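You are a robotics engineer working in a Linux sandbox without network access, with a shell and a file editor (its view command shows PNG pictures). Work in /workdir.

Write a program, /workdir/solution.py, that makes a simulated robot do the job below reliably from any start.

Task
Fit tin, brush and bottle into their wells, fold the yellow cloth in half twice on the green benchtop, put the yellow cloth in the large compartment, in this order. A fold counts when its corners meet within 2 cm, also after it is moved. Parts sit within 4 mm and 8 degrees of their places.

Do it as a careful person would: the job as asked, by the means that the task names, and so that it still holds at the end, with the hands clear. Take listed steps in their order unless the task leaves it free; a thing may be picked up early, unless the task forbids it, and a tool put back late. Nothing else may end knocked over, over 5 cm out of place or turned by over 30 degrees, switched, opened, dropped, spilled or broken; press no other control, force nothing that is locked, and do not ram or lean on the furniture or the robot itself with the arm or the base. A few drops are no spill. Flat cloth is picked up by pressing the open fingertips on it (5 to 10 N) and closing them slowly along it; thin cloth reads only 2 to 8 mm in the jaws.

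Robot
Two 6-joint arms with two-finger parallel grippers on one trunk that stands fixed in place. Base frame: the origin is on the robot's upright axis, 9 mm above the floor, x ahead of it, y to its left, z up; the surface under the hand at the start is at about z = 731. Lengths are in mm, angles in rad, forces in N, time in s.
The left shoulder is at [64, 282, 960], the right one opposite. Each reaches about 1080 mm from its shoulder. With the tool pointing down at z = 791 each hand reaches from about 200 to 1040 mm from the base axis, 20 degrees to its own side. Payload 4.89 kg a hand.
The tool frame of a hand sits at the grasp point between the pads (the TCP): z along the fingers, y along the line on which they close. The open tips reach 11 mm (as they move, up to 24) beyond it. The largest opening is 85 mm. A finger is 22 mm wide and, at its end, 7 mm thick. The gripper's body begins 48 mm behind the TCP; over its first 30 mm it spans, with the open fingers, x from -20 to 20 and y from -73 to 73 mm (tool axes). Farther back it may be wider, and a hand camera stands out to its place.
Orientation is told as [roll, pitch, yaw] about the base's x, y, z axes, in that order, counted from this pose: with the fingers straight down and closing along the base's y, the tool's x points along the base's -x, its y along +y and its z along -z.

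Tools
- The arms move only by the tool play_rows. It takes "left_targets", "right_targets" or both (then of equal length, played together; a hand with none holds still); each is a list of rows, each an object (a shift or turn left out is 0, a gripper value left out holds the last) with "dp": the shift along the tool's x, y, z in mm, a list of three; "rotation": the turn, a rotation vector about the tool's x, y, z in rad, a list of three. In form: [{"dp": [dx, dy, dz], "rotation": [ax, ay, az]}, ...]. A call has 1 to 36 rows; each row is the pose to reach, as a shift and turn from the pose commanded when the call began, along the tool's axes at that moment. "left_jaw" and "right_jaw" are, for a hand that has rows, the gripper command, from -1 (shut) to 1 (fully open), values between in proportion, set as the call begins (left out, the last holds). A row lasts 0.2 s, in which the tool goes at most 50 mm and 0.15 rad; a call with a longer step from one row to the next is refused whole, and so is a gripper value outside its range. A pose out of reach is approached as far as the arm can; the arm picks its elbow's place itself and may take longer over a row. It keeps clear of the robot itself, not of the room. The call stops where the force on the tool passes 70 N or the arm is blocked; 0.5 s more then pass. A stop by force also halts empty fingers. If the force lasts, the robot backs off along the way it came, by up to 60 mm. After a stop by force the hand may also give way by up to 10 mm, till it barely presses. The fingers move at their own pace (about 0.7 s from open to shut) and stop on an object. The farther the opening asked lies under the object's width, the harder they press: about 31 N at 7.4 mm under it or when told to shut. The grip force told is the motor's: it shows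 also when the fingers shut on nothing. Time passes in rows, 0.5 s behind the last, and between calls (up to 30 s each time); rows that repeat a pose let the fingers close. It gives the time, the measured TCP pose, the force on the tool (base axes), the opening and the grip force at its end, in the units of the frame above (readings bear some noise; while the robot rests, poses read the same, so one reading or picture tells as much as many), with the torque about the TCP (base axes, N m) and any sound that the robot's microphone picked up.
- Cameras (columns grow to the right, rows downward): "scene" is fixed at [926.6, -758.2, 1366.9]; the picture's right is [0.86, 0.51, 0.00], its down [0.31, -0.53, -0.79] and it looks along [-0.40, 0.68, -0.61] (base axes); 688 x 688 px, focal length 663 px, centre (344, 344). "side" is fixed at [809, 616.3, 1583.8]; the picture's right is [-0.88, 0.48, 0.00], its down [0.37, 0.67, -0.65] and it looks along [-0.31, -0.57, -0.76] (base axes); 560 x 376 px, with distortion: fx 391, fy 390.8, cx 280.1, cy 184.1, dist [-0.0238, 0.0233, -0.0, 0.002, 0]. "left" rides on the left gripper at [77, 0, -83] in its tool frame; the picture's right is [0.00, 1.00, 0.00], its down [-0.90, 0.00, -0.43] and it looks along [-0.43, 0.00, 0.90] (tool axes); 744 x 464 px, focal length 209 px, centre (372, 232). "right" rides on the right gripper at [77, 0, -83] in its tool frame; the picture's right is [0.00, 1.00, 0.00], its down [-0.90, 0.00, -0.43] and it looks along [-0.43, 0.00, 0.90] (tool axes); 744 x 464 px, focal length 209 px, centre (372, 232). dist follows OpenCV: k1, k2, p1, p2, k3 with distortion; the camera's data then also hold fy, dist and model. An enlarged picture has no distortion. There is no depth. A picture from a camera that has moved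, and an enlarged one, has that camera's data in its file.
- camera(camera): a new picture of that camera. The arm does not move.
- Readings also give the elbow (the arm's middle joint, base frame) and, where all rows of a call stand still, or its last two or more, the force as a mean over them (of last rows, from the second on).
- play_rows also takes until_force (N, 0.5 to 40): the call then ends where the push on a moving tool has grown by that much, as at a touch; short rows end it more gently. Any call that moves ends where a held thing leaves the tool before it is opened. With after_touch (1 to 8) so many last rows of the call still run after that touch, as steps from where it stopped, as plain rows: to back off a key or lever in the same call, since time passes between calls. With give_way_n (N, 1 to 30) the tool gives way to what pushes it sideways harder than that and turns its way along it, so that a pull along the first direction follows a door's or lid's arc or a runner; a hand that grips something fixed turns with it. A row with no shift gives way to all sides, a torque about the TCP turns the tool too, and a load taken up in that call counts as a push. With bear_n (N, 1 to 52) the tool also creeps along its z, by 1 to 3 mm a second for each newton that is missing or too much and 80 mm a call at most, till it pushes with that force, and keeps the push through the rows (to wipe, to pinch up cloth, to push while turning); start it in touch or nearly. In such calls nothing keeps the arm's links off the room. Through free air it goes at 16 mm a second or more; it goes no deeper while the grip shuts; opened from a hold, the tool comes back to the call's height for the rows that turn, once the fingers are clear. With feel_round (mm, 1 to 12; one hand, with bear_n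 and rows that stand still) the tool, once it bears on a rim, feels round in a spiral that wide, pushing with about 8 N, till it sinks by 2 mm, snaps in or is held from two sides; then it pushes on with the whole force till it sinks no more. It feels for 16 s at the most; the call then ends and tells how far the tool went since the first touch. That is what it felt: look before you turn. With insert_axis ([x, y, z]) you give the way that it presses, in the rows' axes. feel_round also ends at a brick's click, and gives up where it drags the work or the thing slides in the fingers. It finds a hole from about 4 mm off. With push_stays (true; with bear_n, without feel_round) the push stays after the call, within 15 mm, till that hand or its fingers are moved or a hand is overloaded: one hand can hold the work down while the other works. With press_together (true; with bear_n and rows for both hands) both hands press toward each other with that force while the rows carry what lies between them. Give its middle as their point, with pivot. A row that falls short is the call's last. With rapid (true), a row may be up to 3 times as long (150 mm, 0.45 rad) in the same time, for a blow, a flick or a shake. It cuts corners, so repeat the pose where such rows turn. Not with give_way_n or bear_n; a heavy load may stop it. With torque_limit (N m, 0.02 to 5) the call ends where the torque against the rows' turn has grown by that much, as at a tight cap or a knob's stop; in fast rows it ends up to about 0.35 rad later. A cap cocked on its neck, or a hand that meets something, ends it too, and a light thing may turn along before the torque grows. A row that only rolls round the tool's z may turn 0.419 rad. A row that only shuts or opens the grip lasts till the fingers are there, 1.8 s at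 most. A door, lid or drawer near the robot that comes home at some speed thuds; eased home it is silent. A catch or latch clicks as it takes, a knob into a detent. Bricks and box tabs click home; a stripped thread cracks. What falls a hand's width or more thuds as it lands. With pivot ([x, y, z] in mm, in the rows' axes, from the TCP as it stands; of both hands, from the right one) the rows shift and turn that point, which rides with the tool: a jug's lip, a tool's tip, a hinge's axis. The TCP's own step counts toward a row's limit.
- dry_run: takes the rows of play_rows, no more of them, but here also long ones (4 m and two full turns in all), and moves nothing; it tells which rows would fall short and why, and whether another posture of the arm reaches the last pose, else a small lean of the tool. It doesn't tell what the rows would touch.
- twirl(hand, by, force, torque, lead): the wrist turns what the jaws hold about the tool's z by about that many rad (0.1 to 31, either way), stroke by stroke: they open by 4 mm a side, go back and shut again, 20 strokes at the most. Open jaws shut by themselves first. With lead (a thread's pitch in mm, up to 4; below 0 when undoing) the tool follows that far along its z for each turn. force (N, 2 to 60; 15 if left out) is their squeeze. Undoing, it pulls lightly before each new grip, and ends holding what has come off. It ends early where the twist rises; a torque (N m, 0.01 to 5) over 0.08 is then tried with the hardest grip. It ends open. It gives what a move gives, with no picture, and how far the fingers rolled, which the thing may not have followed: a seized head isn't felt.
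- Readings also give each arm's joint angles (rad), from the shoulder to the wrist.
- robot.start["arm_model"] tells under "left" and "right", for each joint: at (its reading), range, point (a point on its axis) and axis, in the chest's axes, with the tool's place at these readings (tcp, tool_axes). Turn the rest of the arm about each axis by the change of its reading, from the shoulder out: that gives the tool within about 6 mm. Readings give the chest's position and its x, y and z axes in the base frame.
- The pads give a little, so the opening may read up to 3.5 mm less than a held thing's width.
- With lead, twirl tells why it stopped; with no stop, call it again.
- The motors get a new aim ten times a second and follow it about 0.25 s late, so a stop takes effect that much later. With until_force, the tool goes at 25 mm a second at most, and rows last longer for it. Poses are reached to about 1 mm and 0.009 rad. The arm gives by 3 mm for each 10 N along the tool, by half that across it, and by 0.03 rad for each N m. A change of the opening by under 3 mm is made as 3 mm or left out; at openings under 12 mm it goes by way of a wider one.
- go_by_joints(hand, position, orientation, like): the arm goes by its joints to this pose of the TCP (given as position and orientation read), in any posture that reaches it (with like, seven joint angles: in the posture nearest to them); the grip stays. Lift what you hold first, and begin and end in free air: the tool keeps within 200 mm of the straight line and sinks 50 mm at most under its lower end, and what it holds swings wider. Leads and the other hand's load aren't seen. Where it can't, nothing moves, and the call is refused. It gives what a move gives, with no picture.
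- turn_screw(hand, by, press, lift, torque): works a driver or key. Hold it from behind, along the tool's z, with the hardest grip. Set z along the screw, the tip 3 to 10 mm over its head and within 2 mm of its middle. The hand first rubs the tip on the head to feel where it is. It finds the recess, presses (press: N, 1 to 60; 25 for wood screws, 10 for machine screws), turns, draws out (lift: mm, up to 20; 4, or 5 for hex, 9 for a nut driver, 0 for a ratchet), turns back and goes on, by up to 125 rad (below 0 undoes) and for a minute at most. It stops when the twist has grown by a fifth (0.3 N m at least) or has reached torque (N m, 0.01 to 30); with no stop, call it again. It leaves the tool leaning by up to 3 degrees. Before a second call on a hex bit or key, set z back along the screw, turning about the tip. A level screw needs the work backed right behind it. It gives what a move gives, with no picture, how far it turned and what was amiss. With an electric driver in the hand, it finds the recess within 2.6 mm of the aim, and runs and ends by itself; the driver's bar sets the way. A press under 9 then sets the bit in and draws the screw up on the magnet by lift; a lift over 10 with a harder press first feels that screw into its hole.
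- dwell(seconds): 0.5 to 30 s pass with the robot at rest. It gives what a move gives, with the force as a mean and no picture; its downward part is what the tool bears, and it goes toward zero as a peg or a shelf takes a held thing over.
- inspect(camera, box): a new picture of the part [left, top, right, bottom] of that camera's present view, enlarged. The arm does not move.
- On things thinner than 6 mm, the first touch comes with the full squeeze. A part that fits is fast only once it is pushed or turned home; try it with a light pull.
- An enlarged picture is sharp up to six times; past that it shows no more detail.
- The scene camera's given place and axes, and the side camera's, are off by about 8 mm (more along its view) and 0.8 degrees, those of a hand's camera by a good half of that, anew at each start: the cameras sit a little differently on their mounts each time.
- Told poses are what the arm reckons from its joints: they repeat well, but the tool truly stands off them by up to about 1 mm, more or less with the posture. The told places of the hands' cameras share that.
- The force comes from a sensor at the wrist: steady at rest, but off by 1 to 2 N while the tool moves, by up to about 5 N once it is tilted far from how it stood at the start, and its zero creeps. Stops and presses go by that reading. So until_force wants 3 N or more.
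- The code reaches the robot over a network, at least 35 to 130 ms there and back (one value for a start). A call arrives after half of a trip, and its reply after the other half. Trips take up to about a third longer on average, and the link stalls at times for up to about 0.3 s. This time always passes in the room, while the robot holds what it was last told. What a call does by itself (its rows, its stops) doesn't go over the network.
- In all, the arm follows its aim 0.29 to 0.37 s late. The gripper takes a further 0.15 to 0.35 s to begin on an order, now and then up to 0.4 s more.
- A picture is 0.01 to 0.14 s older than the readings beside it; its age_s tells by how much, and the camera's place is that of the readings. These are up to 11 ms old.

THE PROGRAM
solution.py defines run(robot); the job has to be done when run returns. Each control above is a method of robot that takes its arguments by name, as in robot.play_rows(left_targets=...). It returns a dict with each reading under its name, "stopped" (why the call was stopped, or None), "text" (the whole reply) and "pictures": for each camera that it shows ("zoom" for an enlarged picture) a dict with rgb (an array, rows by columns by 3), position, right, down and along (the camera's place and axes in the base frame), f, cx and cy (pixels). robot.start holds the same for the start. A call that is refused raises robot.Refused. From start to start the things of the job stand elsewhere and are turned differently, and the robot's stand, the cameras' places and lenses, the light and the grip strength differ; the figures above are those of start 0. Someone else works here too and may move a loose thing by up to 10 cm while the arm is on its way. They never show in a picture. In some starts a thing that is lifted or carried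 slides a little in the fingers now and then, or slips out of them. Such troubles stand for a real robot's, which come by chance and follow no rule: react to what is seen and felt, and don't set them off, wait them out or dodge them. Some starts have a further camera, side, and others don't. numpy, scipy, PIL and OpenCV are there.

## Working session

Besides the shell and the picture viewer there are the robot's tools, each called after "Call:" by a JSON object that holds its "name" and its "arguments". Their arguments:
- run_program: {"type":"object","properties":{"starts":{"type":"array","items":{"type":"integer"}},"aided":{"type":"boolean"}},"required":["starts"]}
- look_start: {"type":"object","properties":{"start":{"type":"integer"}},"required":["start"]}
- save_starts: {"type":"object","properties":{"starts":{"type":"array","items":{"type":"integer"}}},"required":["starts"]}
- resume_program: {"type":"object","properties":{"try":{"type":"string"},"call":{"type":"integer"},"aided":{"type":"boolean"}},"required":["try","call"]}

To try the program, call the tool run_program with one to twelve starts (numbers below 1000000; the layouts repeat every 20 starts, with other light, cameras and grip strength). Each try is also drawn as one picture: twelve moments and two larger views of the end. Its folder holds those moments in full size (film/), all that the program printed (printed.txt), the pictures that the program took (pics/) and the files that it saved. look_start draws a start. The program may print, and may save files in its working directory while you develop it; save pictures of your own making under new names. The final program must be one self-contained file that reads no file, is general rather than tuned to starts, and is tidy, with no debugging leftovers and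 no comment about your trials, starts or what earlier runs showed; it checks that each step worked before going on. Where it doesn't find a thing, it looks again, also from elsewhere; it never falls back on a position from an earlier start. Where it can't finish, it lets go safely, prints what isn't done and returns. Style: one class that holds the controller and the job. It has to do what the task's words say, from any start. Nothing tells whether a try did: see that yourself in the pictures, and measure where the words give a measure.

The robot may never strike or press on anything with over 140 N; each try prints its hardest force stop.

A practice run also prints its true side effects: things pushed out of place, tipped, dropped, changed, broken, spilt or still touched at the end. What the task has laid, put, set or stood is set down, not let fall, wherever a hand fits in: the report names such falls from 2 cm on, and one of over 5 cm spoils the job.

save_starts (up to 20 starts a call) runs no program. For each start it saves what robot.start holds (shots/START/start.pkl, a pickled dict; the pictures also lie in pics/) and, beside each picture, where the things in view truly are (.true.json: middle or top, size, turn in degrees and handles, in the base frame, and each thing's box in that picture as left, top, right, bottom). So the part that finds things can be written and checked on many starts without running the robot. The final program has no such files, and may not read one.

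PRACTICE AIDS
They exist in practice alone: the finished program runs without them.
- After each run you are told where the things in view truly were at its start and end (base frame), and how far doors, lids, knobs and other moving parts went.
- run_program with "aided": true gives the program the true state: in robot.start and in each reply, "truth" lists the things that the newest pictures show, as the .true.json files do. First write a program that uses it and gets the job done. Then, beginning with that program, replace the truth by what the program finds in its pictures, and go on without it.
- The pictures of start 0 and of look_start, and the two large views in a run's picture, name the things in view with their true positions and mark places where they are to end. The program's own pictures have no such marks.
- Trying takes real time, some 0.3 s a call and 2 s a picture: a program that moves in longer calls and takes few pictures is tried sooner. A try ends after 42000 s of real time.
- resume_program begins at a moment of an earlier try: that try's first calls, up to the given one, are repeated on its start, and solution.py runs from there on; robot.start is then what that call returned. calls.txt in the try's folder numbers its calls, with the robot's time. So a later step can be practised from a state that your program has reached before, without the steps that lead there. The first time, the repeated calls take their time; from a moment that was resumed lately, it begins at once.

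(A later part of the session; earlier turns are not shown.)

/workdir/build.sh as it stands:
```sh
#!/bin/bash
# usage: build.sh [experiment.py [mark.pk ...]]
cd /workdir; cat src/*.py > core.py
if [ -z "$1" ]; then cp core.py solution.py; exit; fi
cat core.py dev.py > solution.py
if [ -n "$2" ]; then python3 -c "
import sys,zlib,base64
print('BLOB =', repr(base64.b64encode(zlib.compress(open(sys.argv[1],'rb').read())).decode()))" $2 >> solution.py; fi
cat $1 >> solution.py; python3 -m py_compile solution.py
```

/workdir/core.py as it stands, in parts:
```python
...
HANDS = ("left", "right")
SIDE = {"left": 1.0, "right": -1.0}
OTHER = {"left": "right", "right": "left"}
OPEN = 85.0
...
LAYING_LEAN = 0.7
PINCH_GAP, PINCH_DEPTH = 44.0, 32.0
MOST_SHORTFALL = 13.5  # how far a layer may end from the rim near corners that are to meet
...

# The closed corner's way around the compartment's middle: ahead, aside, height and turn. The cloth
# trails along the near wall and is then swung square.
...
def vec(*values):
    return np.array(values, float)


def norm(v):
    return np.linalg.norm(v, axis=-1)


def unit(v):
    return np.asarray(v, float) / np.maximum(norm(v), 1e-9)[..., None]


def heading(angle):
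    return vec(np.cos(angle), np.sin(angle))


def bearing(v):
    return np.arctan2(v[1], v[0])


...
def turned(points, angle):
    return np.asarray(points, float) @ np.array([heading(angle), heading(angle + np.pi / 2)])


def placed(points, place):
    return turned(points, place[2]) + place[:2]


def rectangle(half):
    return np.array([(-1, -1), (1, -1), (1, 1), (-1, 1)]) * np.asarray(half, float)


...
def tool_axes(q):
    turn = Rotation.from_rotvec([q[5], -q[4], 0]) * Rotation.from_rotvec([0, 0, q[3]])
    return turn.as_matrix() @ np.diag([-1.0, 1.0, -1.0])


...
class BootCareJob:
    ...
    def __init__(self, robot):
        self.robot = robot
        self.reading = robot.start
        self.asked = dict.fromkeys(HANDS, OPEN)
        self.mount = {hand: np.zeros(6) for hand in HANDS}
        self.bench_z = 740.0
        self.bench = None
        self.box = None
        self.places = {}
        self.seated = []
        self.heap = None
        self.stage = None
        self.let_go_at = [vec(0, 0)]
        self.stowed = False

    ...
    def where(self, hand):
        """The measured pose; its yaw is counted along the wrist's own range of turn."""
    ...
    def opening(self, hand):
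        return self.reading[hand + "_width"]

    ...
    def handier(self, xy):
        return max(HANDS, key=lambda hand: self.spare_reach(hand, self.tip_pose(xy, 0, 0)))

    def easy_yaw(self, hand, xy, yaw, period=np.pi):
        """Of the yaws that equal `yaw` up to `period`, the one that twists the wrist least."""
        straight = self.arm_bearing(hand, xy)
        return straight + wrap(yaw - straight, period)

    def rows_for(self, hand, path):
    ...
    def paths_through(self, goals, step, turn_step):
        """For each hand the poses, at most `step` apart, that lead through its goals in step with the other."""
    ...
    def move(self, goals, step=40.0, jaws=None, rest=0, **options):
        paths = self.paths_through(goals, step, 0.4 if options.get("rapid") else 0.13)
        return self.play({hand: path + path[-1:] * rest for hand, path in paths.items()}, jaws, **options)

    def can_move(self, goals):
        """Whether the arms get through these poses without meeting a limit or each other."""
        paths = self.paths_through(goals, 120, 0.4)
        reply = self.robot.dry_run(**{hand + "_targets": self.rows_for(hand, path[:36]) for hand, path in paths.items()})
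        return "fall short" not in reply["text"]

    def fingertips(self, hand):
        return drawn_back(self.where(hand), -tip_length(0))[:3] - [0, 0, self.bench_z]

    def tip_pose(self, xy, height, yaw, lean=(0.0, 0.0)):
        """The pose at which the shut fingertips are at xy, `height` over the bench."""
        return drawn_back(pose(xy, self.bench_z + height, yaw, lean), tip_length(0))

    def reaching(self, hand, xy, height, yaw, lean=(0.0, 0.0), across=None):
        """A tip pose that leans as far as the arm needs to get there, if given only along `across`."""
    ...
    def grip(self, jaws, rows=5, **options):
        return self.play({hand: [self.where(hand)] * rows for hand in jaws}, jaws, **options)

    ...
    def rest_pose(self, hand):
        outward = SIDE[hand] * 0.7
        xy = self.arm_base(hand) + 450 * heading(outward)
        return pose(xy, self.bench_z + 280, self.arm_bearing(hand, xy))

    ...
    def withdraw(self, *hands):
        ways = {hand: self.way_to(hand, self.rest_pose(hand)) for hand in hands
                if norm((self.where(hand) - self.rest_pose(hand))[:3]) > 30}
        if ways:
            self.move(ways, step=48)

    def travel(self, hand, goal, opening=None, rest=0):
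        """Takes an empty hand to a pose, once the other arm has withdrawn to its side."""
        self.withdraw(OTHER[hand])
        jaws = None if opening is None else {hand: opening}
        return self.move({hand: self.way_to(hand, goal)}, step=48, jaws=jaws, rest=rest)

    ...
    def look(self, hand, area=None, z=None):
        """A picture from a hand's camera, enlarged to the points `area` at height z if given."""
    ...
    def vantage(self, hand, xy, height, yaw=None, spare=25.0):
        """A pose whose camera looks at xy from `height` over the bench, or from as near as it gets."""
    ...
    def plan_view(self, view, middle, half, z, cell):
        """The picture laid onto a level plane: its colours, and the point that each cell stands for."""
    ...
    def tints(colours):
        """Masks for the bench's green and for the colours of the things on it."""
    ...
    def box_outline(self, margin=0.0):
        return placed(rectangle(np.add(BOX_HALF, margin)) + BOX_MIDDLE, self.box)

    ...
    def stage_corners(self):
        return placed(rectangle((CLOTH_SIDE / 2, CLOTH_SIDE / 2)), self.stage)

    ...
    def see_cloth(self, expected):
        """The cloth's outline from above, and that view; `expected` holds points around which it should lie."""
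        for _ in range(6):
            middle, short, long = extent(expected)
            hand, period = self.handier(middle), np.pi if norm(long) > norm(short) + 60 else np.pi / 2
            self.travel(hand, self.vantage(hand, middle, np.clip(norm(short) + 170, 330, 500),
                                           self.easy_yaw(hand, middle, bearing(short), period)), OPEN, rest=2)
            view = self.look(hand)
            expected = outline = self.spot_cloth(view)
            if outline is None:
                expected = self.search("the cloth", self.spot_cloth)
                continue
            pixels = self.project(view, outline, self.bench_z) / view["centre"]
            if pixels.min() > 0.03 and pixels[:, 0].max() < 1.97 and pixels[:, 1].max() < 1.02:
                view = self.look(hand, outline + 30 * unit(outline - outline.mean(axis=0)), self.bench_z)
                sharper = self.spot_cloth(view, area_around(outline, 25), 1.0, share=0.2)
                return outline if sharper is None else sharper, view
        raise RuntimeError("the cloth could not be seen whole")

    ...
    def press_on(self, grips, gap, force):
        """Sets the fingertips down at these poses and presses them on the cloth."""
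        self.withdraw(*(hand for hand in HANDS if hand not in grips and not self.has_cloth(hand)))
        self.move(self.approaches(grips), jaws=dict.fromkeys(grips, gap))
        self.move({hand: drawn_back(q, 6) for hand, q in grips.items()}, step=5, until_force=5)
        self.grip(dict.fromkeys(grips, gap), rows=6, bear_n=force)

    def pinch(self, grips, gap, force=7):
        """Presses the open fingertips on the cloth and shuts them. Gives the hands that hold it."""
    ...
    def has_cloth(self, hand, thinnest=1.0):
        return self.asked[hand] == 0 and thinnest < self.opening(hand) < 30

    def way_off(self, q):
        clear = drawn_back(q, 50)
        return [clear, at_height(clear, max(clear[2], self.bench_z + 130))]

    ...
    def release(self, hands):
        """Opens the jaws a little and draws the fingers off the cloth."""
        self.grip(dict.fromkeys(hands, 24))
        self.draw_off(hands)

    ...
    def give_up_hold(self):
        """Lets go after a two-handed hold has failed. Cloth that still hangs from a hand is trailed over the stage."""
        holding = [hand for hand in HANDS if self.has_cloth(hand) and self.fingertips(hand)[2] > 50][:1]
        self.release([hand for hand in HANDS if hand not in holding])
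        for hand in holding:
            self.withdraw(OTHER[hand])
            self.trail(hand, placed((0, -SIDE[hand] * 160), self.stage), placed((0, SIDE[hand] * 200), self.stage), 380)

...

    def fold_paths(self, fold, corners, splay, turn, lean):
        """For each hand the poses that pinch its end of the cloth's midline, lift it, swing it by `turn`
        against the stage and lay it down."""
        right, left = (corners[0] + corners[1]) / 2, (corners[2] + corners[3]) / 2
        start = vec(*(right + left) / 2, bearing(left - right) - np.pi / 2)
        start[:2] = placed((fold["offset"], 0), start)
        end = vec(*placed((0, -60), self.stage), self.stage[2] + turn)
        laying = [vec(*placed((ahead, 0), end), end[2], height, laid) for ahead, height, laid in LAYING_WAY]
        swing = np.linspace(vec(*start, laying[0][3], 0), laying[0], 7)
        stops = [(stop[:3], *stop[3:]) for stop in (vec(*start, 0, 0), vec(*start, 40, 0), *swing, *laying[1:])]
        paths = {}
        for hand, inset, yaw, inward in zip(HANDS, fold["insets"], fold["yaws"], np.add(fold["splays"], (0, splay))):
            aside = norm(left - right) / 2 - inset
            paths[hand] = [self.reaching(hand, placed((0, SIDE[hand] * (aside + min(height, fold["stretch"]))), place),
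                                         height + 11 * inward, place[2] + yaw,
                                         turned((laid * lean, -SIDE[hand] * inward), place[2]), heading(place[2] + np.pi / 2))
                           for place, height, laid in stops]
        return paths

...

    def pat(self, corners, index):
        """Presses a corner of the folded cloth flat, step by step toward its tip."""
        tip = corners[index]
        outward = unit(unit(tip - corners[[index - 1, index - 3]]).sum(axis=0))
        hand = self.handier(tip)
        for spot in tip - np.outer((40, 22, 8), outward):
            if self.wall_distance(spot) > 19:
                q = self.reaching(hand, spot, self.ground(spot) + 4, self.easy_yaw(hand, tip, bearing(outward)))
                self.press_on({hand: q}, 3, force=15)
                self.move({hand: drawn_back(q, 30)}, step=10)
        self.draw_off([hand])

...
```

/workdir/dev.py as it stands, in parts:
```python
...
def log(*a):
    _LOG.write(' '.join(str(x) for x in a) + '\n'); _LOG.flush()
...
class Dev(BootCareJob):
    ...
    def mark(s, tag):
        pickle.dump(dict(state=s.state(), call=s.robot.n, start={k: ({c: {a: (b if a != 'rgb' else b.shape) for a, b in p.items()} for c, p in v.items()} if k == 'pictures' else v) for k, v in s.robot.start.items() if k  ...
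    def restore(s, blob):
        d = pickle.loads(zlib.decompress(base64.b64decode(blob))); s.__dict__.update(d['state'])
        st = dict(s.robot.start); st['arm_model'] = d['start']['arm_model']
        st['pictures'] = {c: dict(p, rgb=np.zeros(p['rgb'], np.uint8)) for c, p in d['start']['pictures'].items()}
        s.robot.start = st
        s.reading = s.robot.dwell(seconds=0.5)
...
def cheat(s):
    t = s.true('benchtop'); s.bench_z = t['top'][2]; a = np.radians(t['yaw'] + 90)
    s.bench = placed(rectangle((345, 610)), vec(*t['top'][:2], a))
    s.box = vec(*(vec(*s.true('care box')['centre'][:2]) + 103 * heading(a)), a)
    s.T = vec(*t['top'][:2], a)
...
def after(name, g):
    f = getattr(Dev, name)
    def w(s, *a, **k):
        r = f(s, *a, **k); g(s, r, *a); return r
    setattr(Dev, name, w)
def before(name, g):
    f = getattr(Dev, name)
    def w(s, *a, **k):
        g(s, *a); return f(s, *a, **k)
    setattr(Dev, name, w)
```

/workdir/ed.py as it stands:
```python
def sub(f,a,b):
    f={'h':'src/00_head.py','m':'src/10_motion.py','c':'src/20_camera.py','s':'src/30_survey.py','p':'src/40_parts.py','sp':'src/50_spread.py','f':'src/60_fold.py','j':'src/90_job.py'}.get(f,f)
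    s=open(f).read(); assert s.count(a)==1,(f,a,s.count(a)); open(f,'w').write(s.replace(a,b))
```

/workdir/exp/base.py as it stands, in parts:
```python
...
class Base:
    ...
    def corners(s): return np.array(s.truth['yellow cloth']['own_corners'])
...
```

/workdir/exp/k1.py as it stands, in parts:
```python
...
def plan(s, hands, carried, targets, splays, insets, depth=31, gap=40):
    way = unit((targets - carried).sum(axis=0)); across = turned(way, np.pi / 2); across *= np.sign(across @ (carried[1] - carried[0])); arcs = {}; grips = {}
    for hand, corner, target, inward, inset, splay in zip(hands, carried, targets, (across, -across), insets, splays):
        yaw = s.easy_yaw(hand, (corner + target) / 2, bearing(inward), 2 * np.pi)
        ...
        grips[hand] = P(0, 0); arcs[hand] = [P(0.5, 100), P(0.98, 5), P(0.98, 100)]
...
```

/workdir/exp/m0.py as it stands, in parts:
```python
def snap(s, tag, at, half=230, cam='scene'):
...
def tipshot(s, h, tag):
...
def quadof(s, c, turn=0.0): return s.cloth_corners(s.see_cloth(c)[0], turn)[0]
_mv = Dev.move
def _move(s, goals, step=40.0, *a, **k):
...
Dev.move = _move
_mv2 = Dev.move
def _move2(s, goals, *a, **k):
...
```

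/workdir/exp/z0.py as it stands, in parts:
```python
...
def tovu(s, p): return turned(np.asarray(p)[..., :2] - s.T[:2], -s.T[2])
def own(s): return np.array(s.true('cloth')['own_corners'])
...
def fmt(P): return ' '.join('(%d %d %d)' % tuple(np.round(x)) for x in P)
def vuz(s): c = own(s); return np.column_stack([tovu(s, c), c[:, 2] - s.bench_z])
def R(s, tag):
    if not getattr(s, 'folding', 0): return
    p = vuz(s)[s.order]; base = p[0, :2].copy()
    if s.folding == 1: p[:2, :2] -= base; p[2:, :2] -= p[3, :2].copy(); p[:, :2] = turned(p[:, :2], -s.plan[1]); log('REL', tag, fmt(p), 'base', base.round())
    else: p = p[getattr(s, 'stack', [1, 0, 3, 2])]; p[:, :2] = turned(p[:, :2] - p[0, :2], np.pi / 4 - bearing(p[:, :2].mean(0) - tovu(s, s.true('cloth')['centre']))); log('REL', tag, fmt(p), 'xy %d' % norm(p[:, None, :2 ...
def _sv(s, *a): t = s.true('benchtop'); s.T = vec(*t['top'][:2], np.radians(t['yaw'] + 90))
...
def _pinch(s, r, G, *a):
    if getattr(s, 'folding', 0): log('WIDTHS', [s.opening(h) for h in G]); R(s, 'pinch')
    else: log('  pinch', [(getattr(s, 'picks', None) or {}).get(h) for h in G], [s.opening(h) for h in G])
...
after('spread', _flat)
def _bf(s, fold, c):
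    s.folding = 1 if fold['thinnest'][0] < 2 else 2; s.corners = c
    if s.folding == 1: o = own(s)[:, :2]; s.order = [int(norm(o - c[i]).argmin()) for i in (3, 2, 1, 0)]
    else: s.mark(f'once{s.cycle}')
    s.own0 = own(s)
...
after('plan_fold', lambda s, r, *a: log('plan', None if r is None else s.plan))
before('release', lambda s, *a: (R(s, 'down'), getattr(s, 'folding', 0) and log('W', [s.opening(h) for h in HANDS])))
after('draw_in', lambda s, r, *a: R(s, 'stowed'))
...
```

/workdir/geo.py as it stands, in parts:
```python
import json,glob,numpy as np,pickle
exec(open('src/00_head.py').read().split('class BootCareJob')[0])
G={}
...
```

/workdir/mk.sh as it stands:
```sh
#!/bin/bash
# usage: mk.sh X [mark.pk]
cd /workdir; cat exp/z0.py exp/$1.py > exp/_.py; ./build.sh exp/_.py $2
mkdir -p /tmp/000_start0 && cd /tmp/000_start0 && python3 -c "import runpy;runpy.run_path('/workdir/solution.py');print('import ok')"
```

View /workdir/shots/7/pics/000_scene.png

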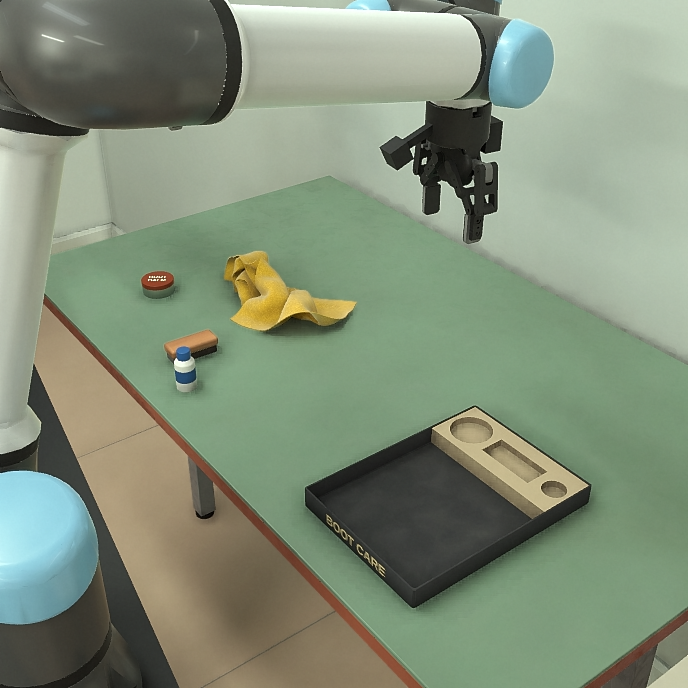

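```bash
cd /workdir && cp -r src src_old_079 && python3 - <<'E'
src=open('src/60_fold.py').read()
a=src.index('    def fold_paths'); b=src.index('    def pat(')
new='''    def measure_edge(self):
        """The place on the bench's near edge, left of the box, where the cloth is folded."""
        angle = self.stage[2]
        rough = vec(turned(self.bench, -angle)[:, 0].min(), max(turned(self.box_outline(), -angle)[:, 1].max() + 200, -40))
        for _ in range(3):
            place = vec(*turned(rough, angle), angle)
            self.travel("right", self.vantage("right", place[:2], 330, angle + np.pi / 2), OPEN, rest=2)
            colours, points = self.plan_view(self.look("right"), place[:2], 200, self.bench_z, 1.0)
            ahead, aside = turned(points[ndimage.binary_opening(self.tints(colours)["bench"], iterations=3)] - place[:2], -angle).T
            step = np.median([ahead[abs(aside - lane) < 2].min(initial=200) for lane in range(-100, 150, 10)])
            if abs(step) < 60:
                return vec(*placed((step, 0), place), angle)
            rough[0] += np.clip(step, -100, 100)
        raise RuntimeError("the bench's edge was not found")

    def halving_paths(self, corners, lean):
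        """For each hand the poses that pinch its end of the cloth's midline, lift it and take it along HALVING_WAY."""
        right, left = (corners[0] + corners[1]) / 2, (corners[2] + corners[3]) / 2
        start = vec(*right + RIDGE_INSET * unit(left - right), bearing(left - right) - np.pi / 2)
        stops = [(start, height, 0) for height in (0, 40, HALVING_WAY[0][3])]
        stops += [(vec(*placed((ahead, aside), self.edge), self.edge[2] + turn), height, laid)
                  for ahead, aside, turn, height, laid in HALVING_WAY]
        along = dict(left=norm(left - right) - 2 * RIDGE_INSET, right=0.0)
        return {hand: [self.reaching(hand, placed((0, along[hand] + SIDE[hand] * min(height, 2)), place), height,
                                     place[2] + np.pi / 2, -laid * lean * heading(place[2]), heading(place[2] + np.pi / 2))
                       for place, height, laid in stops] for hand in HANDS}

    def quartering_paths(self, corners, lean, splay):
        """For each hand the poses that take its overhanging corner by the faces and lay it on the far one."""
        paths = {}
        for hand, (carried, target) in zip(HANDS, corners[[[3, 2], [0, 1]]]):
            way = unit(target - carried)
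            inward = turned(way, -SIDE[hand] * np.pi / 2)
            start = carried + FACE_INSET * inward + FACE_DEPTH * way
            end = target + FACE_INSET * inward - FACE_DEPTH * way + turned(LANDING_SHIFT, bearing(way))
            crease, flap, yaw = (start + end) / 2, (end - start) / 2, self.easy_yaw(hand, start, bearing(inward), 2 * np.pi)
            paths[hand] = [self.tip_pose(crease + ahead * flap, up * norm(flap), yaw, share * lean * way + splay * inward)
                           for ahead, up, share in FOLDING_ARC]
        return paths

    def first_clear(self, plans):
        """The first of these pairs of paths along which the arms keep clear of each other and of their stand."""
        self.withdraw(*HANDS)
        for paths in plans:
            approaches = self.approaches({hand: path[0] for hand, path in paths.items()})
            if self.can_move({hand: approaches[hand] + path + self.way_off(path[-1]) for hand, path in paths.items()}):
                return paths
        return None

    def carry_cloth(self, paths):
        """Takes the cloth in both hands along their paths and lets go. Tells whether both held it to the end."""
        held = all(map(self.has_cloth, HANDS))
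        for leg, step in ((slice(1, 2), 8), (slice(2, None), 15)):
            held = (held and self.move({hand: path[leg] for hand, path in paths.items()}, step, rest=2)
                    and all(map(self.has_cloth, HANDS)))
        if held:
            self.release(HANDS)
        else:
            self.give_up_hold()
        return held

    def halve(self, corners):
        """The first fold: pinches up the cloth's midline until both halves hang side by side, and draws
        them onto the bench so that one short end overhangs its edge."""
        paths = self.first_clear(self.halving_paths(corners, lean) for lean in LAYING_LEAN * vec(1, 0.7, 0.4, 0))
        if paths is None:
            return False
        self.pinch({hand: path[0] for hand, path in paths.items()}, 44)
        return self.carry_cloth(paths)

    def quarter(self, corners):
        """The second fold: takes the overhanging end by its faces and lays it on the far end."""
        paths = self.first_clear(self.quartering_paths(corners, lean, splay)
                                 for lean in LAYING_LEAN * vec(1, 0.85, 0.7) for splay in (0, 0.1, 0.2))
        if paths is None:
            return False
        grips = {hand: path[0] for hand, path in paths.items()}
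        self.move(self.approaches(grips), jaws=dict.fromkeys(HANDS, 56))
        if self.move(grips, step=5, rest=1, until_force=6):
            self.grip(dict.fromkeys(HANDS, 0), rows=7)
        return self.carry_cloth(paths)

'''
open('src/60_fold.py','w').write(src[:a]+new+src[b:])
h=open('src/00_head.py').read()
a=h.index('PINCH_GAP, PINCH_DEPTH'); b=h.index("# The closed corner's way")
h=h[:a]+'''RIDGE_INSET = 14.0  # how far from its ends the midline is pinched
FACE_INSET, FACE_DEPTH = 11.0, 20.0  # how far from its side and from its end the halved cloth is gripped
LANDING_SHIFT = (0.0, 0.0)
MOST_SHORTFALL = 13.5  # how far a layer may end from the rim near corners that are to meet

# The way of the midline's right end from the bench's edge: ahead, aside, turn, height and share of the
# lean. The hanging halves go down in front of the edge, are drawn over it and swung round.
HALVING_WAY = ((-55, 60, 0, 170, 0), (-55, 60, 0, 100, 0.2), (100, 60, 0, 20, 1), (102, 60, -0.27, 18, 1),
               (100, 58, -0.53, 18, 1), (88, 50, -0.8, 18, 1), (62, 30, -1.06, 18, 1), (24, 10, -1.32, 18, 1),
               (-20, 0, -np.pi / 2, 12, 1))

# The fingertips' way around the second crease: ahead and up, in lengths of the flap, and share of the lean.
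FOLDING_ARC = ((-1.0, 0.0, 1.0), (-0.94, 0.2, 1.0), (-0.4, 0.74, 0.3), (0.0, 0.96, -0.2), (0.45, 0.8, -0.8),
               (0.8, 0.41, -1.0), (0.93, 0.21, -1.0), (1.0, 0.12, -1.0))

'''+h[b:]
h=h.replace("        self.stage = None\n","        self.stage = None\n        self.edge = None\n")
open('src/00_head.py','w').write(h)
z=open('exp/z0.py').read()
a=z.index('def _bf('); b=z.index("before('release'")
z=z[:a]+'''def _b1(s, c):
    s.folding = 1; s.corners = c; o = own(s)[:, :2]; s.order = [int(norm(o - c[i]).argmin()) for i in (2, 3, 0, 1)]
def _b2(s, c): s.corners = c; s.folding = 2; s.mark(f'once{s.cycle}')
before('halve', _b1); before('quarter', _b2)
for _n in ('halve', 'quarter'): after(_n, lambda s, r, *a: R(s, 'fold%d' % s.folding) if r else log('LOST'))
for _n in ('halving_paths', 'quartering_paths'): before(_n, lambda s, c, *a: setattr(s, 'plan', np.round(a, 2)))
after('first_clear', lambda s, r, *a: log('plan', None if r is None else s.plan))
after('measure_edge', lambda s, r: log('EDGE', r, 'err %.1f' % (tovu(s, r)[0] + 345)))
before('carry_cloth', lambda s, *a: log('WIDTHS', [s.opening(h) for h in HANDS], fmt(vuz(s)[s.order] + (345, 0, 0))))
'''+z[b:]
z=z.replace("p[:, :2] = turned(p[:, :2], -s.plan[1]); ","").replace("p = p[getattr(s, 'stack', [1, 0, 3, 2])]; ","")
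z=z.replace("log('WIDTHS', [s.opening(h) for h in G]); R(s, 'pinch')","pass")
open('exp/z0.py','w').write(z)
E
python3 - <<'E'
m=open('/workdir/exp/m0.py').read()
m=m[:m.index('def pat(')]
open('/workdir/exp/m0.py','w').write(m)
E
cat exp/m0.py - > exp/g1.py <<'E'
def why(s, paths):
    ap = s.approaches({h: p[0] for h, p in paths.items()})
    P = s.paths_through({h: ap[h] + p + s.way_off(p[-1]) for h, p in paths.items()}, 120, 0.4)
    t = s.robot.dry_run(**{h + "_targets": s.rows_for(h, p[:36]) for h, p in P.items()})['text']
    return len(P['left']), 'ok' if 'fall short' not in t else t[:420].replace('\n', ' ')
@guarded
def run(s):
    cheat(s); s.withdraw(*HANDS)
    for v0 in (310, 410, 515):
        for a in (-0.25, 0, 0.25):
            for ur in (-76, 0, 76):
                s.edge = vec(*turned((v0, ur), a), a)
                flat = placed(rectangle((152, 152)) + (max(v0 + 190, 640), 30), vec(0, 0, a))
                once = placed(rectangle((152, 76)) + (118, 76), s.edge)
                log(v0, a, ur, 'F1', *why(s, s.halving_paths(flat, 0.7)))
                for splay in (0, 0.1, 0.2):
                    n, w = why(s, s.quartering_paths(once, 0.7, splay))
                    if w == 'ok' or splay == 0.2: log(v0, a, ur, 'F2', splay, n, w); break
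E
./mk.sh g1 && python3 names.py core.py
```

```text
import ok
undefined attrs ['fold_over']
unused methods ['__init__', 'measure_edge', 'halve', 'quarter', 'pat', 'run']
undefined names ['FOLDS', 'trouble']
unused top ['run']
```

Call:
{"name": "run_program", "arguments": {"starts": [0], "aided": true}}

```text
start 0: the program ran to its end; ended at 11 s after 109 calls; force stops 0; side effects: none; picture: runs/080_start0/film.png
truly, at the start (base frame, mm): red balm tin middle [557.0, 405.0, 743.0], turned 30.0 degrees; boot brush middle [581.0, 296.0, 745.0], turned 75.0 degrees; small oil bottle middle [532.0, 163.0, 764.0], turned -27.0 degrees; yellow cloth middle [764.0, 230.0, 752.0], its own corners [[713.0, 371.0, 736.0], [737.0, 219.0, 731.0], [889.0, 146.0, 731.0], [675.0, 188.0, 731.0]], 28% lying open; green benchtop top [816.0, -4.0, 731.0], turned -86.0 degrees; large compartment top [644.0, -351.0, 735.0], turned -86.0 degrees; black care box middle [684.0, -348.0, 746.0], turned -86.0 degrees
truly, at the end (base frame, mm): red balm tin middle [557.0, 405.0, 743.0], turned 30.0 degrees; boot brush middle [581.0, 296.0, 745.0], turned 75.0 degrees; small oil bottle middle [532.0, 163.0, 764.0], turned -27.0 degrees; yellow cloth middle [764.0, 230.0, 752.0], its own corners [[713.0, 371.0, 736.0], [737.0, 219.0, 731.0], [889.0, 146.0, 731.0], [675.0, 188.0, 731.0]], 28% lying open; green benchtop top [816.0, -4.0, 731.0], turned -86.0 degrees; large compartment top [644.0, -351.0, 735.0], turned -86.0 degrees
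```

```bash
cd /workdir; grep -c ' ok' runs/080_start0/log.txt; grep -v 'F1 .. ok' runs/080_start0/log.txt | cut -c1-330
```

```text
7
310 -0.25 -76 F1 35 right hand would fall short: row 29, 30, 31, 32, 33, 34, 35 (row 29: the arm would meet the robot's body; short by 3.0 mm and 0.035 rad; no clear posture reaches the last pose from here; it does with the tool turned by [-0.227, 0.087, -0.087] rad about the base axes)
310 -0.25 -76 F2 0.2 24 left hand would fall short: row 5, 7, 8, 9, 10, 11, 12, 13, 14, 15, 16, 17 (row 5: the arm would meet the other arm; short by 20.0 mm and 0.087 rad; another posture of the arm reaches the last pose) right hand would fall short: row 5, 7, 8, 9, 10, 11, 12, 13, 14, 15, 16, 17 (row 5: the arm would meet the 
310 -0.25 0 F1 35 right hand would fall short: row 31, 32, 33, 34, 35 (row 31: the arm would meet the robot's body; short by 5.0 mm and 0.052 rad; another posture of the arm reaches the last pose)
310 -0.25 0 F2 0.2 24 left hand would fall short: row 6, 7, 8, 9, 10, 11, 12, 13, 14, 15, 16 (row 6: the arm would meet the other arm; short by 73.0 mm and 0.332 rad; another posture of the arm reaches the last pose) right hand would fall short: row 5, 11, 12, 13, 14, 15 (row 5: the arm would meet the robot's body; short by 34.0
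310 -0.25 76 F1 35 right hand would fall short: row 33 (row 33: the arm would meet the robot's body; short by 4.0 mm and 0.035 rad; another posture of the arm reaches the last pose)
310 -0.25 76 F2 0.2 24 left hand would fall short: row 6, 7, 8, 9, 10, 11, 12, 13, 14, 15, 16, 17 (row 6: the arm would meet the robot's body; short by 9.0 mm and 0.052 rad; another posture of the arm reaches the last pose) right hand would fall short: row 5, 6, 7, 8, 9, 10, 11, 12, 13, 14, 15, 16 (row 5: the arm would meet the 
310 0 -76 F1 35 right hand would fall short: row 33, 34, 35 (row 33: the arm would meet the robot's body; short by 18.0 mm and 0.157 rad; another posture of the arm reaches the last pose)
310 0 -76 F2 0.2 24 left hand would fall short: row 5, 8, 9, 10, 11, 12, 13, 14, 15, 16 (row 5: the arm would meet the other arm; short by 26.0 mm and 0.105 rad; another posture of the arm reaches the last pose) right hand would fall short: row 5, 8, 9, 10, 11, 12, 13, 14, 15, 16 (row 5: the arm would meet the other arm; short b
310 0 0 F1 35 left hand would fall short: row 18, 19 (row 18: the arm would meet the robot's body; short by 40.0 mm and 0.035 rad; another posture of the arm reaches the last pose) right hand would fall short: row 35 (row 35: the arm would meet the robot's body; short by 46.0 mm and 0.0 rad; no clear posture reaches the last pos
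310 0 0 F2 0.2 24 left hand would fall short: row 5, 6, 7, 8, 9, 10, 11, 12, 13, 14, 15, 16, 17, 18 (row 5: the arm would meet the other arm; short by 11.0 mm and 0.052 rad; another posture of the arm reaches the last pose) right hand would fall short: row 5, 12, 13, 14, 15 (row 5: the arm would meet the robot's body; short by 3
310 0 76 F1 35 left hand would fall short: row 18, 19 (row 18: the arm would meet the robot's body; short by 42.0 mm and 0.035 rad; another posture of the arm reaches the last pose)
310 0 76 F2 0.2 24 left hand would fall short: row 6, 7, 8, 9, 10, 11, 12, 13, 14, 15, 16, 17 (row 6: the arm would meet the robot's body; short by 48.0 mm and 0.244 rad; another posture of the arm reaches the last pose) right hand would fall short: row 5, 6, 7, 8, 9, 10, 11, 12, 13, 14, 15 (row 5: the arm would meet the robot's
310 0.25 -76 F1 36 left hand would fall short: row 18, 19, 20, 21 (row 18: the arm would meet the robot's body; short by 9.0 mm and 0.0 rad; another posture of the arm reaches the last pose)
310 0.25 -76 F2 0.2 24 left hand would fall short: row 5, 7, 8, 9, 10, 11, 12, 13, 14, 15, 16, 17 (row 5: the arm would meet the other arm; short by 32.0 mm and 0.122 rad; another posture of the arm reaches the last pose) right hand would fall short: row 5, 7, 8, 9, 10, 11, 12, 13, 14, 15, 16, 17 (row 5: the arm would meet the o
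310 0.25 0 F1 36 left hand would fall short: row 18, 19, 20, 21 (row 18: the arm would meet the robot's body; short by 32.0 mm and 0.017 rad; another posture of the arm reaches the last pose)
310 0.25 0 F2 0.2 24 left hand would fall short: row 5, 6, 7, 8, 9, 10, 11, 12, 13, 14, 15, 16, 17 (row 5: the arm would meet the robot's body; short by 24.0 mm and 0.105 rad; another posture of the arm reaches the last pose) right hand would fall short: row 5, 6, 7, 8, 9, 10, 11, 12, 13, 14, 15, 16, 17 (row 5: the arm would mee
310 0.25 76 F1 36 left hand would fall short: row 19, 20, 21 (row 19: the arm would meet the robot's body; short by 80.0 mm and 0.052 rad; another posture of the arm reaches the last pose)
310 0.25 76 F2 0.2 24 left hand would fall short: row 6, 7, 8, 9, 10, 11, 12, 13, 14, 15, 16, 17, 18 (row 6: the arm would meet the robot's body; short by 56.0 mm and 0.262 rad; another posture of the arm reaches the last pose) right hand would fall short: row 5, 6, 7, 8, 9, 10, 11, 12, 13, 14, 15, 16, 23, 24 (row 5: the arm wou
410 -0.25 -76 F1 34 left hand would fall short: row 28, 29, 30, 33, 34 (row 28: joint 3 at its end (1 is at the shoulder); short by 41.0 mm and 0.122 rad; no clear posture reaches the last pose from here; it does with the tool turned by [-0.471, 0.175, -0.157] rad about the base axes) right hand would fall short: row 31, 32, 33,
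410 -0.25 -76 F2 0.2 24 left hand would fall short: row 21, 22, 23, 24 (row 21: joint 3 at its end (1 is at the shoulder); short by 32.0 mm and 0.0 rad; no clear posture reaches the last pose from here; it does with the tool turned by [-0.087, -0.506, 0.105] rad about the base axes) right hand would fall short: row 6, 7, 8, 9, 1
410 -0.25 0 F1 34 right hand would fall short: row 33, 34 (row 33: the arm would meet the robot's body; short by 49.0 mm and 0.0 rad; another posture of the arm reaches the last pose)
410 -0.25 0 F2 0.2 24 left hand would fall short: row 8, 9, 10, 11, 12, 13, 14, 15, 23, 24 (row 8: the arm would meet the robot's body; short by 71.0 mm and 0.332 rad; no clear posture reaches the last pose from here; it does with the tool turned by [-0.087, -0.506, 0.105] rad about the base axes) right hand would fall short: ro
410 -0.25 76 F2 0.2 24 left hand would fall short: row 8, 9, 10, 11, 12, 13, 14, 15, 23, 24 (row 8: the arm would meet the robot's body; short by 52.0 mm and 0.279 rad; no clear posture reaches the last pose from here; it does with the tool turned by [-0.087, -0.506, 0.105] rad about the base axes)
410 0 -76 F1 34 left hand would fall short: row 34 (row 34: joint 3 at its end (1 is at the shoulder); short by 11.0 mm and 0.0 rad; no clear posture reaches the last pose from here; it does with the tool turned by [-0.175, -0.14, -0.14] rad about the base axes)
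410 0 -76 F2 0.2 24 left hand would fall short: row 7, 8, 9, 10, 11, 12, 13, 14, 15, 16 (row 7: the arm would meet the robot's body; short by 40.0 mm and 0.175 rad; another posture of the arm reaches the last pose) right hand would fall short: row 7, 8, 9, 10, 11, 12, 13, 14, 15, 16 (row 7: the arm would meet the robot's body; s
410 0 0 F2 0.2 24 left hand would fall short: row 7, 8, 9, 10, 11, 12, 13, 14, 15, 16 (row 7: the arm would meet the robot's body; short by 56.0 mm and 0.262 rad; another posture of the arm reaches the last pose)
410 0 76 F2 0.2 24 left hand would fall short: row 7, 8, 9, 10, 11, 12, 13, 14, 15, 16 (row 7: the arm would meet the robot's body; short by 34.0 mm and 0.192 rad; another posture of the arm reaches the last pose) right hand would fall short: row 23, 24 (row 23: joint 3 at its end (1 is at the shoulder); short by 26.0 mm and 0.0
410 0.25 -76 F1 35 left hand would fall short: row 18, 19 (row 18: the arm would meet the robot's body; short by 25.0 mm and 0.035 rad; another posture of the arm reaches the last pose)
410 0.25 -76 F2 0.2 24 left hand would fall short: row 6, 7, 8, 9, 10, 11, 12, 13, 14, 15, 16 (row 6: the arm would meet the robot's body; short by 34.0 mm and 0.14 rad; another posture of the arm reaches the last pose) right hand would fall short: row 20, 21, 22, 23, 24 (row 20: joint 3 at its end (1 is at the shoulder); short 
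410 0.25 0 F1 35 left hand would fall short: row 18, 19 (row 18: the arm would meet the robot's body; short by 47.0 mm and 0.052 rad; another posture of the arm reaches the last pose)
410 0.25 0 F2 0.2 24 left hand would fall short: row 6, 7, 8, 9, 10, 11, 12, 13, 14, 15, 16, 17 (row 6: the arm would meet the robot's body; short by 22.0 mm and 0.105 rad; another posture of the arm reaches the last pose) right hand would fall short: row 20, 21, 22, 23, 24 (row 20: joint 3 at its end (1 is at the shoulder); sho
410 0.25 76 F2 0.2 24 left hand would fall short: row 6, 7, 8, 9, 10, 11, 12, 13, 14, 15, 16 (row 6: the arm would meet the robot's body; short by 22.0 mm and 0.122 rad; another posture of the arm reaches the last pose) right hand would fall short: row 13, 20, 21, 22, 23, 24 (row 13: the arm would meet the other arm; short by 23
515 -0.25 -76 F1 34 left hand would fall short: row 22, 23, 24, 25, 26, 27, 28, 29, 30, 31, 32, 33, 34 (row 22: joint 3 at its end (1 is at the shoulder); short by 21.0 mm and 0.122 rad; no clear posture reaches the last pose from here)
515 -0.25 -76 F2 0.2 24 left hand would fall short: row 19, 20, 21, 22, 23, 24 (row 19: joint 3 at its end (1 is at the shoulder); short by 14.0 mm and 0.07 rad; no clear posture reaches the last pose from here) right hand would fall short: row 8, 9, 10, 11, 12, 13, 14, 15 (row 8: the arm would meet the robot's body; short by 58
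515 -0.25 0 F1 34 left hand would fall short: row 23, 24, 25, 26, 27, 28, 29, 30, 31, 32, 33, 34 (row 23: joint 3 at its end (1 is at the shoulder); short by 30.0 mm and 0.105 rad; no clear posture reaches the last pose from here; it does with the tool turned by [-0.349, -0.157, -0.349] rad about the base axes)
515 -0.25 0 F2 0.2 24 left hand would fall short: row 19, 20, 21, 22, 23, 24 (row 19: the arm is stretched; short by 6.0 mm and 0.035 rad; no clear posture reaches the last pose from here)
515 -0.25 76 F1 34 left hand would fall short: row 24, 25, 26, 27, 28, 29, 30 (row 24: joint 3 at its end (1 is at the shoulder); short by 25.0 mm and 0.087 rad; another posture of the arm reaches the last pose)
515 -0.25 76 F2 0.2 24 left hand would fall short: row 20, 21, 22, 23, 24 (row 20: joint 3 at its end (1 is at the shoulder); short by 65.0 mm and 0.157 rad; no clear posture reaches the last pose from here) right hand would fall short: row 23, 24 (row 23: joint 3 at its end (1 is at the shoulder); short by 10.0 mm and 0.0 rad; 
515 0 -76 F1 34 left hand would fall short: row 28, 29, 30, 33, 34 (row 28: joint 3 at its end (1 is at the shoulder); short by 32.0 mm and 0.087 rad; no clear posture reaches the last pose from here; it does with the tool turned by [-0.157, -0.122, -0.175] rad about the base axes)
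515 0 -76 F2 0.2 24 left hand would fall short: row 21, 22, 23, 24 (row 21: joint 3 at its end (1 is at the shoulder); short by 29.0 mm and 0.0 rad; no clear posture reaches the last pose from here; it does with the tool turned by [0.035, -0.506, 0.105] rad about the base axes) right hand would fall short: row 21, 22, 23, 24 (ro
515 0 0 F2 0.2 24 left hand would fall short: row 23, 24 (row 23: joint 3 at its end (1 is at the shoulder); short by 51.0 mm and 0.0 rad; no clear posture reaches the last pose from here; it does with the tool turned by [0.035, -0.506, 0.105] rad about the base axes) right hand would fall short: row 20, 21, 22, 23, 24 (row 20: 
515 0 76 F2 0.2 24 left hand would fall short: row 8, 9, 10, 11, 12, 13, 14, 15, 23, 24 (row 8: the arm would meet the robot's body; short by 19.0 mm and 0.105 rad; no clear posture reaches the last pose from here; it does with the tool turned by [0.035, -0.506, 0.105] rad about the base axes) right hand would fall short: row 20
515 0.25 -76 F2 0.2 24 left hand would fall short: row 8, 9, 10, 11, 12, 13, 14, 15 (row 8: the arm would meet the robot's body; short by 62.0 mm and 0.262 rad; another posture of the arm reaches the last pose) right hand would fall short: row 19, 20, 21, 22, 23, 24 (row 19: joint 3 at its end (1 is at the shoulder); short by 15
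515 0.25 0 F1 35 right hand would fall short: row 21 (row 21: joint 3 at its end (1 is at the shoulder); short by 11.0 mm and 0.035 rad; another posture of the arm reaches the last pose)
515 0.25 0 F2 0.2 24 left hand would fall short: row 7, 8, 9, 10, 11, 12, 13, 14, 15, 16 (row 7: the arm would meet the robot's body; short by 14.0 mm and 0.07 rad; another posture of the arm reaches the last pose) right hand would fall short: row 19, 20, 21, 22, 23, 24 (row 19: joint 3 at its end (1 is at the shoulder); short b
515 0.25 76 F1 35 right hand would fall short: row 21, 22 (row 21: joint 3 at its end (1 is at the shoulder); short by 41.0 mm and 0.175 rad; another posture of the arm reaches the last pose)
515 0.25 76 F2 0.2 24 left hand would fall short: row 7, 8, 9, 10, 11, 12, 13, 14, 15, 16 (row 7: the arm would meet the robot's body; short by 9.0 mm and 0.052 rad; another posture of the arm reaches the last pose) right hand would fall short: row 18, 19, 20, 21, 22, 23, 24 (row 18: joint 3 at its end (1 is at the shoulder); sh
END 3.8 real 81.6981029510498 cpu 2.058427202
```

```bash
cd /workdir && python3 - <<'E'
src=open('src/60_fold.py').read()
a=src.index('    def measure_edge'); b=src.index('    def pat(')
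new='''    def halving_paths(self, corners, end):
        """For each hand the poses that pinch its end of the cloth's midline, lift it and lay it down at `end`."""
        right, left = (corners[0] + corners[1]) / 2, (corners[2] + corners[3]) / 2
        start = vec(*(right + left) / 2, bearing(left - right) - np.pi / 2)
        stops = [(start, height, 0) for height in (0, 40, LAYING_WAY[0][1])]
        stops += [(vec(*placed((ahead, 0), end), end[2]), height, lean) for ahead, height, lean in LAYING_WAY]
        aside = norm(left - right) / 2 - RIDGE_INSET
        return {hand: [self.reaching(hand, placed((0, SIDE[hand] * (aside + min(height, 2))), place), height,
                                     place[2] - np.pi / 2, lean * heading(place[2]), heading(place[2] + np.pi / 2))
                       for place, height, lean in stops] for hand in HANDS}

    def quartering_paths(self, corners, held, lean):
        """For each hand the poses of SCOOPING_WAY and FOLDING_ARC, when the right one holds the halved cloth at `held`."""
        carried, target = corners[1], corners[2]
        crease = vec(*(carried + target) / 2, bearing(target - carried))
        corner, ridge = turned(np.array([carried, held]) - crease[:2], -crease[2])
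        paths = {hand: [] for hand in HANDS}

        def add(hand, xy, height, yaw, leaning):
            paths[hand].append(self.tip_pose(placed(xy, crease), height, crease[2] + yaw, turned(leaning, crease[2])))

        for ahead, aside, height, lift in SCOOPING_WAY:
            add("left", corner + (ahead, aside), height, -1.5 * np.pi, (SCOOPING_LEAN, 0))
            add("right", ridge + 0.35 * (lift - 15) * vec(1, -1), lift, -np.pi, (0, -LAYING_LEAN))
        grip = corner + FACE_GRIP
        for ahead, up, share, roll, tilt in FOLDING_ARC:
            shift = (1 + ahead) / 2 * vec(*LANDING_SHIFT)
            add("left", grip * (-ahead, 1) + shift, -up * grip[0], -1.5 * np.pi, (share * lean, 0))
            add("right", ridge * (-ahead, 1) + shift, -up * ridge[0], (roll - 1) * np.pi, (0, -tilt))
        return paths

    def carry_cloth(self, paths, legs):
        """Takes the cloth in both hands along legs (first pose, last pose, step) of their paths. Tells
        whether both held it all the way."""
        return all(all(map(self.has_cloth, HANDS))
                   and self.move({hand: path[first:last] for hand, path in paths.items()}, step, rest=2, rapid=step > 50)
                   for first, last, step in legs) and all(map(self.has_cloth, HANDS))

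    def halve(self, corners, end):
        """The first fold: pinches up the cloth's midline until both halves hang side by side, and lays
        them down together. The right hand keeps its hold. Tells whether they were laid."""
        paths = self.halving_paths(corners, end)
        self.pinch({hand: path[0] for hand, path in paths.items()}, 44)
        if not self.carry_cloth(paths, ((1, 2, 8), (2, 4, 20), (4, None, 145))):
            return False
        self.release(["left"])
        return True

    def quarter(self, corners, lean):
        """The second fold: the right hand raises its end of the first crease, the left one slides a finger
        under both layers to their corners, and both turn that half over. Tells whether it was laid."""
        paths = self.quartering_paths(corners, self.fingertips("right")[:2], lean)
        count = len(SCOOPING_WAY)
        if not (self.travel("left", paths["left"][0], SCOOPING_GAP)
                and self.move({hand: path[:count] for hand, path in paths.items()}, step=5, rest=1, until_force=10)):
            return False
        self.grip({"left": 0}, rows=7)
        return self.carry_cloth(paths, ((count, None, 15),))

'''
open('src/60_fold.py','w').write(src[:a]+new+src[b:])
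h=open('src/00_head.py').read()
a=h.index('FACE_INSET, FACE'); b=h.index("# The closed corner's way")
h=h[:a]+'''FACE_GRIP = (20.0, 14.0)  # how far from its end and from its hems the halved cloth is gripped
LANDING_SHIFT = (0.0, 0.0)
MOST_SHORTFALL = 13.5  # how far a layer may end from the rim near corners that are to meet

# The midline's way to its place as the hanging halves are laid down: ahead, height and lean.
LAYING_WAY = ((232, 160, 0.35), (112, 100, 0.56), (14, 36, 0.7), (0, 15, 0.7))

# The open jaws' way from the halved cloth's corner: into the cloth, along its end and up; and how
# high the other hand raises that end meanwhile.
SCOOPING_LEAN, SCOOPING_GAP = 0.8, 60.0
SCOOPING_WAY = ((-5, 75, 45, 15), (5, 70, 25, 75), (48, 70, 25, 75), (46, 14, 25, 75), (46, 14, 25, 35))

# The fingertips' way around the second crease: ahead and up in lengths of the flap, the left hand's
# share of its lean, the right hand's share of half a turn, and its lean.
FOLDING_ARC = ((-0.78, 0.36, 0.9, 0.15, 0.9), (-0.4, 0.74, 0.3, 0.35, 1.2), (0.0, 0.95, -0.2, 0.55, 1.3),
               (0.45, 0.8, -0.8, 0.78, 1.1), (0.8, 0.41, -1.0, 0.93, 0.85), (0.93, 0.21, -1.0, 1.0, 0.8),
               (1.0, 0.13, -1.0, 1.0, 0.8))

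'''+h[b:]
h=h.replace("        self.edge = None\n","")
open('src/00_head.py','w').write(h)
from ed import sub
sub('m','''        self.withdraw(OTHER[hand])
        jaws =''','''        self.withdraw(OTHER[hand])
        jaws =''')
sub('m','''                if norm((self.where(hand) - self.rest_pose(hand))[:3]) > 30}''','''                if norm((self.where(hand) - self.rest_pose(hand))[:3]) > 30 and not self.has_cloth(hand)}''')
sub('sp','''hand not in grips and not self.has_cloth(hand)))''','''hand not in grips))''')
sub('sp','''            hand, period = self.handier(middle), np.pi if norm(long) > norm(short) + 60 else np.pi / 2
''','''            hand = "left" if self.has_cloth("right") else self.handier(middle)
            period = np.pi if norm(long) > norm(short) + 60 else np.pi / 2
''')
z=open('exp/z0.py').read()
a=z.index('def _b1('); b=z.index("before('release'")
z=z[:a]+'''def _b1(s, c, *a):
    s.folding = 1; s.corners = c; o = own(s)[:, :2]; s.order = [int(norm(o - c[i]).argmin()) for i in (3, 2, 1, 0)]
def _b2(s, c, *a): s.corners = c; s.mark(f'once{s.cycle}'); s.folding = 2; s.own0 = vuz(s)[s.order]
before('halve', _b1); before('quarter', _b2)
for _n in ('halve', 'quarter'): after(_n, lambda s, r, *a: R(s, 'fold%d' % s.folding) if r else log('LOST'))
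def inhand(s):
    q = s.where('left'); A = tool_axes(q); return (own(s)[s.order[2:]] - q[:3]) @ A - (0, 0, 23.8)
before('carry_cloth', lambda s, *a: s.folding == 2 and (tipshot(s, 'left', f'tip{s.cycle}'), log('WIDTHS', [s.opening(h) for h in HANDS], fmt(inhand(s)))))
'''+z[b:]
open('exp/z0.py','w').write(z)
m=open('exp/m0.py').read()
a=m.index('_mv = Dev.move'); b=m.index('_mv2 = Dev.move')
open('exp/m0.py','w').write(m[:a]+m[b:])
E
cat exp/m0.py - > exp/g2.py <<'E'
@guarded
def run(s):
    s.restore(BLOB); s.cycle = 0
    c = quadof(s, s.stage_corners()); s.withdraw(*HANDS)
    end = vec(*turned((545, 50), s.stage[2]), s.stage[2])
    if not s.halve(c, end): return
    c = quadof(s, placed(rectangle((76, 152)) + (56, 0), end)); log('corners', fmt(np.column_stack([tovu(s, c), np.zeros(4)])))
    _b2(s, c)
    paths = s.quartering_paths(c, s.fingertips('right')[:2], 0.7)
    s.travel('left', paths['left'][0], SCOOPING_GAP)
    P = s.paths_through(paths, 120, 0.4)
    log(len(P['left']), s.robot.dry_run(**{h + "_targets": s.rows_for(h, p[:36]) for h, p in P.items()})['text'][:500])
    at = vec(*(c[0] + c[1]) / 2, 30)
    for i in range(1, len(paths['left'])):
        if i == 5: s.grip({'left': 0}, rows=7); tipshot(s, 'left', 'shut'); log('W', [s.opening(h) for h in HANDS], fmt(inhand(s)))
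        ok = s.move({h: p[i] for h, p in paths.items()}, step=5 if i < 5 else 15, rest=1, **(dict(until_force=10) if i < 5 else {}))
        snap(s, f's{i:02d}', at if i < 6 else vec(*c.mean(0), 50), 150 if i < 6 else 220, 'side')
        if i < 5: tipshot(s, 'left', f't{i}')
        log(i, ok, fmt(vuz(s)[s.order] - s.own0), '|', fmt(inhand(s)), [s.opening(h) for h in HANDS])
    s.release(HANDS); c = quadof(s, c[[2, 3]].repeat(2, 0) + turned(rectangle((1, 1)), 0) + (0, -70)); R(s, 'fold2'); snap(s, 's20', vec(*c.mean(0), 0), 140, 'side')
E
./mk.sh g2 runs/020_start0/mark_flat.pk && python3 names.py core.py
```

```text
import ok
undefined attrs ['fold_over']
unused methods ['__init__', 'halve', 'quarter', 'pat', 'run']
undefined names ['FOLDS', 'trouble']
unused top ['run']
```

```bash
cd /workdir && sed -i "s|        if i < 5: tipshot(s, 'left', f't{i}')|        snap(s, f'r{i:02d}', at if i < 6 else vec(*c.mean(0), 50), 150 if i < 6 else 220)\n        if i < 5: tipshot(s, 'left', f't{i}')|" exp/g2.py && ./mk.sh g2 runs/020_start0/mark_flat.pk
```

```text
import ok
```

Call:
{"name": "resume_program", "arguments": {"try": "020_start0", "call": 259, "aided": true}}

```text
start 0: the program ran to its end; ended at 838 s after 65 calls; force stops 0; side effects: none; picture: runs/081_start0/film.png
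truly, at the start (base frame, mm): red balm tin middle [557.0, 405.0, 743.0], turned 30.0 degrees; boot brush middle [581.0, 296.0, 745.0], turned 75.0 degrees; small oil bottle middle [532.0, 163.0, 764.0], turned -27.0 degrees; yellow cloth middle [764.0, 230.0, 752.0], its own corners [[713.0, 371.0, 736.0], [737.0, 219.0, 731.0], [889.0, 146.0, 731.0], [675.0, 188.0, 731.0]], 28% lying open; green benchtop top [816.0, -4.0, 731.0], turned -86.0 degrees; large compartment top [644.0, -351.0, 735.0], turned -86.0 degrees; black care box middle [684.0, -348.0, 746.0], turned -86.0 degrees
truly, at the end (base frame, mm): red balm tin middle [557.0, 405.0, 743.0], turned 30.0 degrees; boot brush middle [476.0, 543.0, 745.0], turned 35.0 degrees; small oil bottle middle [576.0, 549.0, 764.0], turned 20.0 degrees; yellow cloth middle [597.0, 161.0, 735.0], its own corners [[645.0, 242.0, 744.0], [662.0, 245.0, 745.0], [669.0, 245.0, 731.0], [651.0, 227.0, 747.0]], 29% lying open; green benchtop top [816.0, -4.0, 731.0], turned -86.0 degrees; large compartment top [644.0, -351.0, 735.0], turned -86.0 degrees
```

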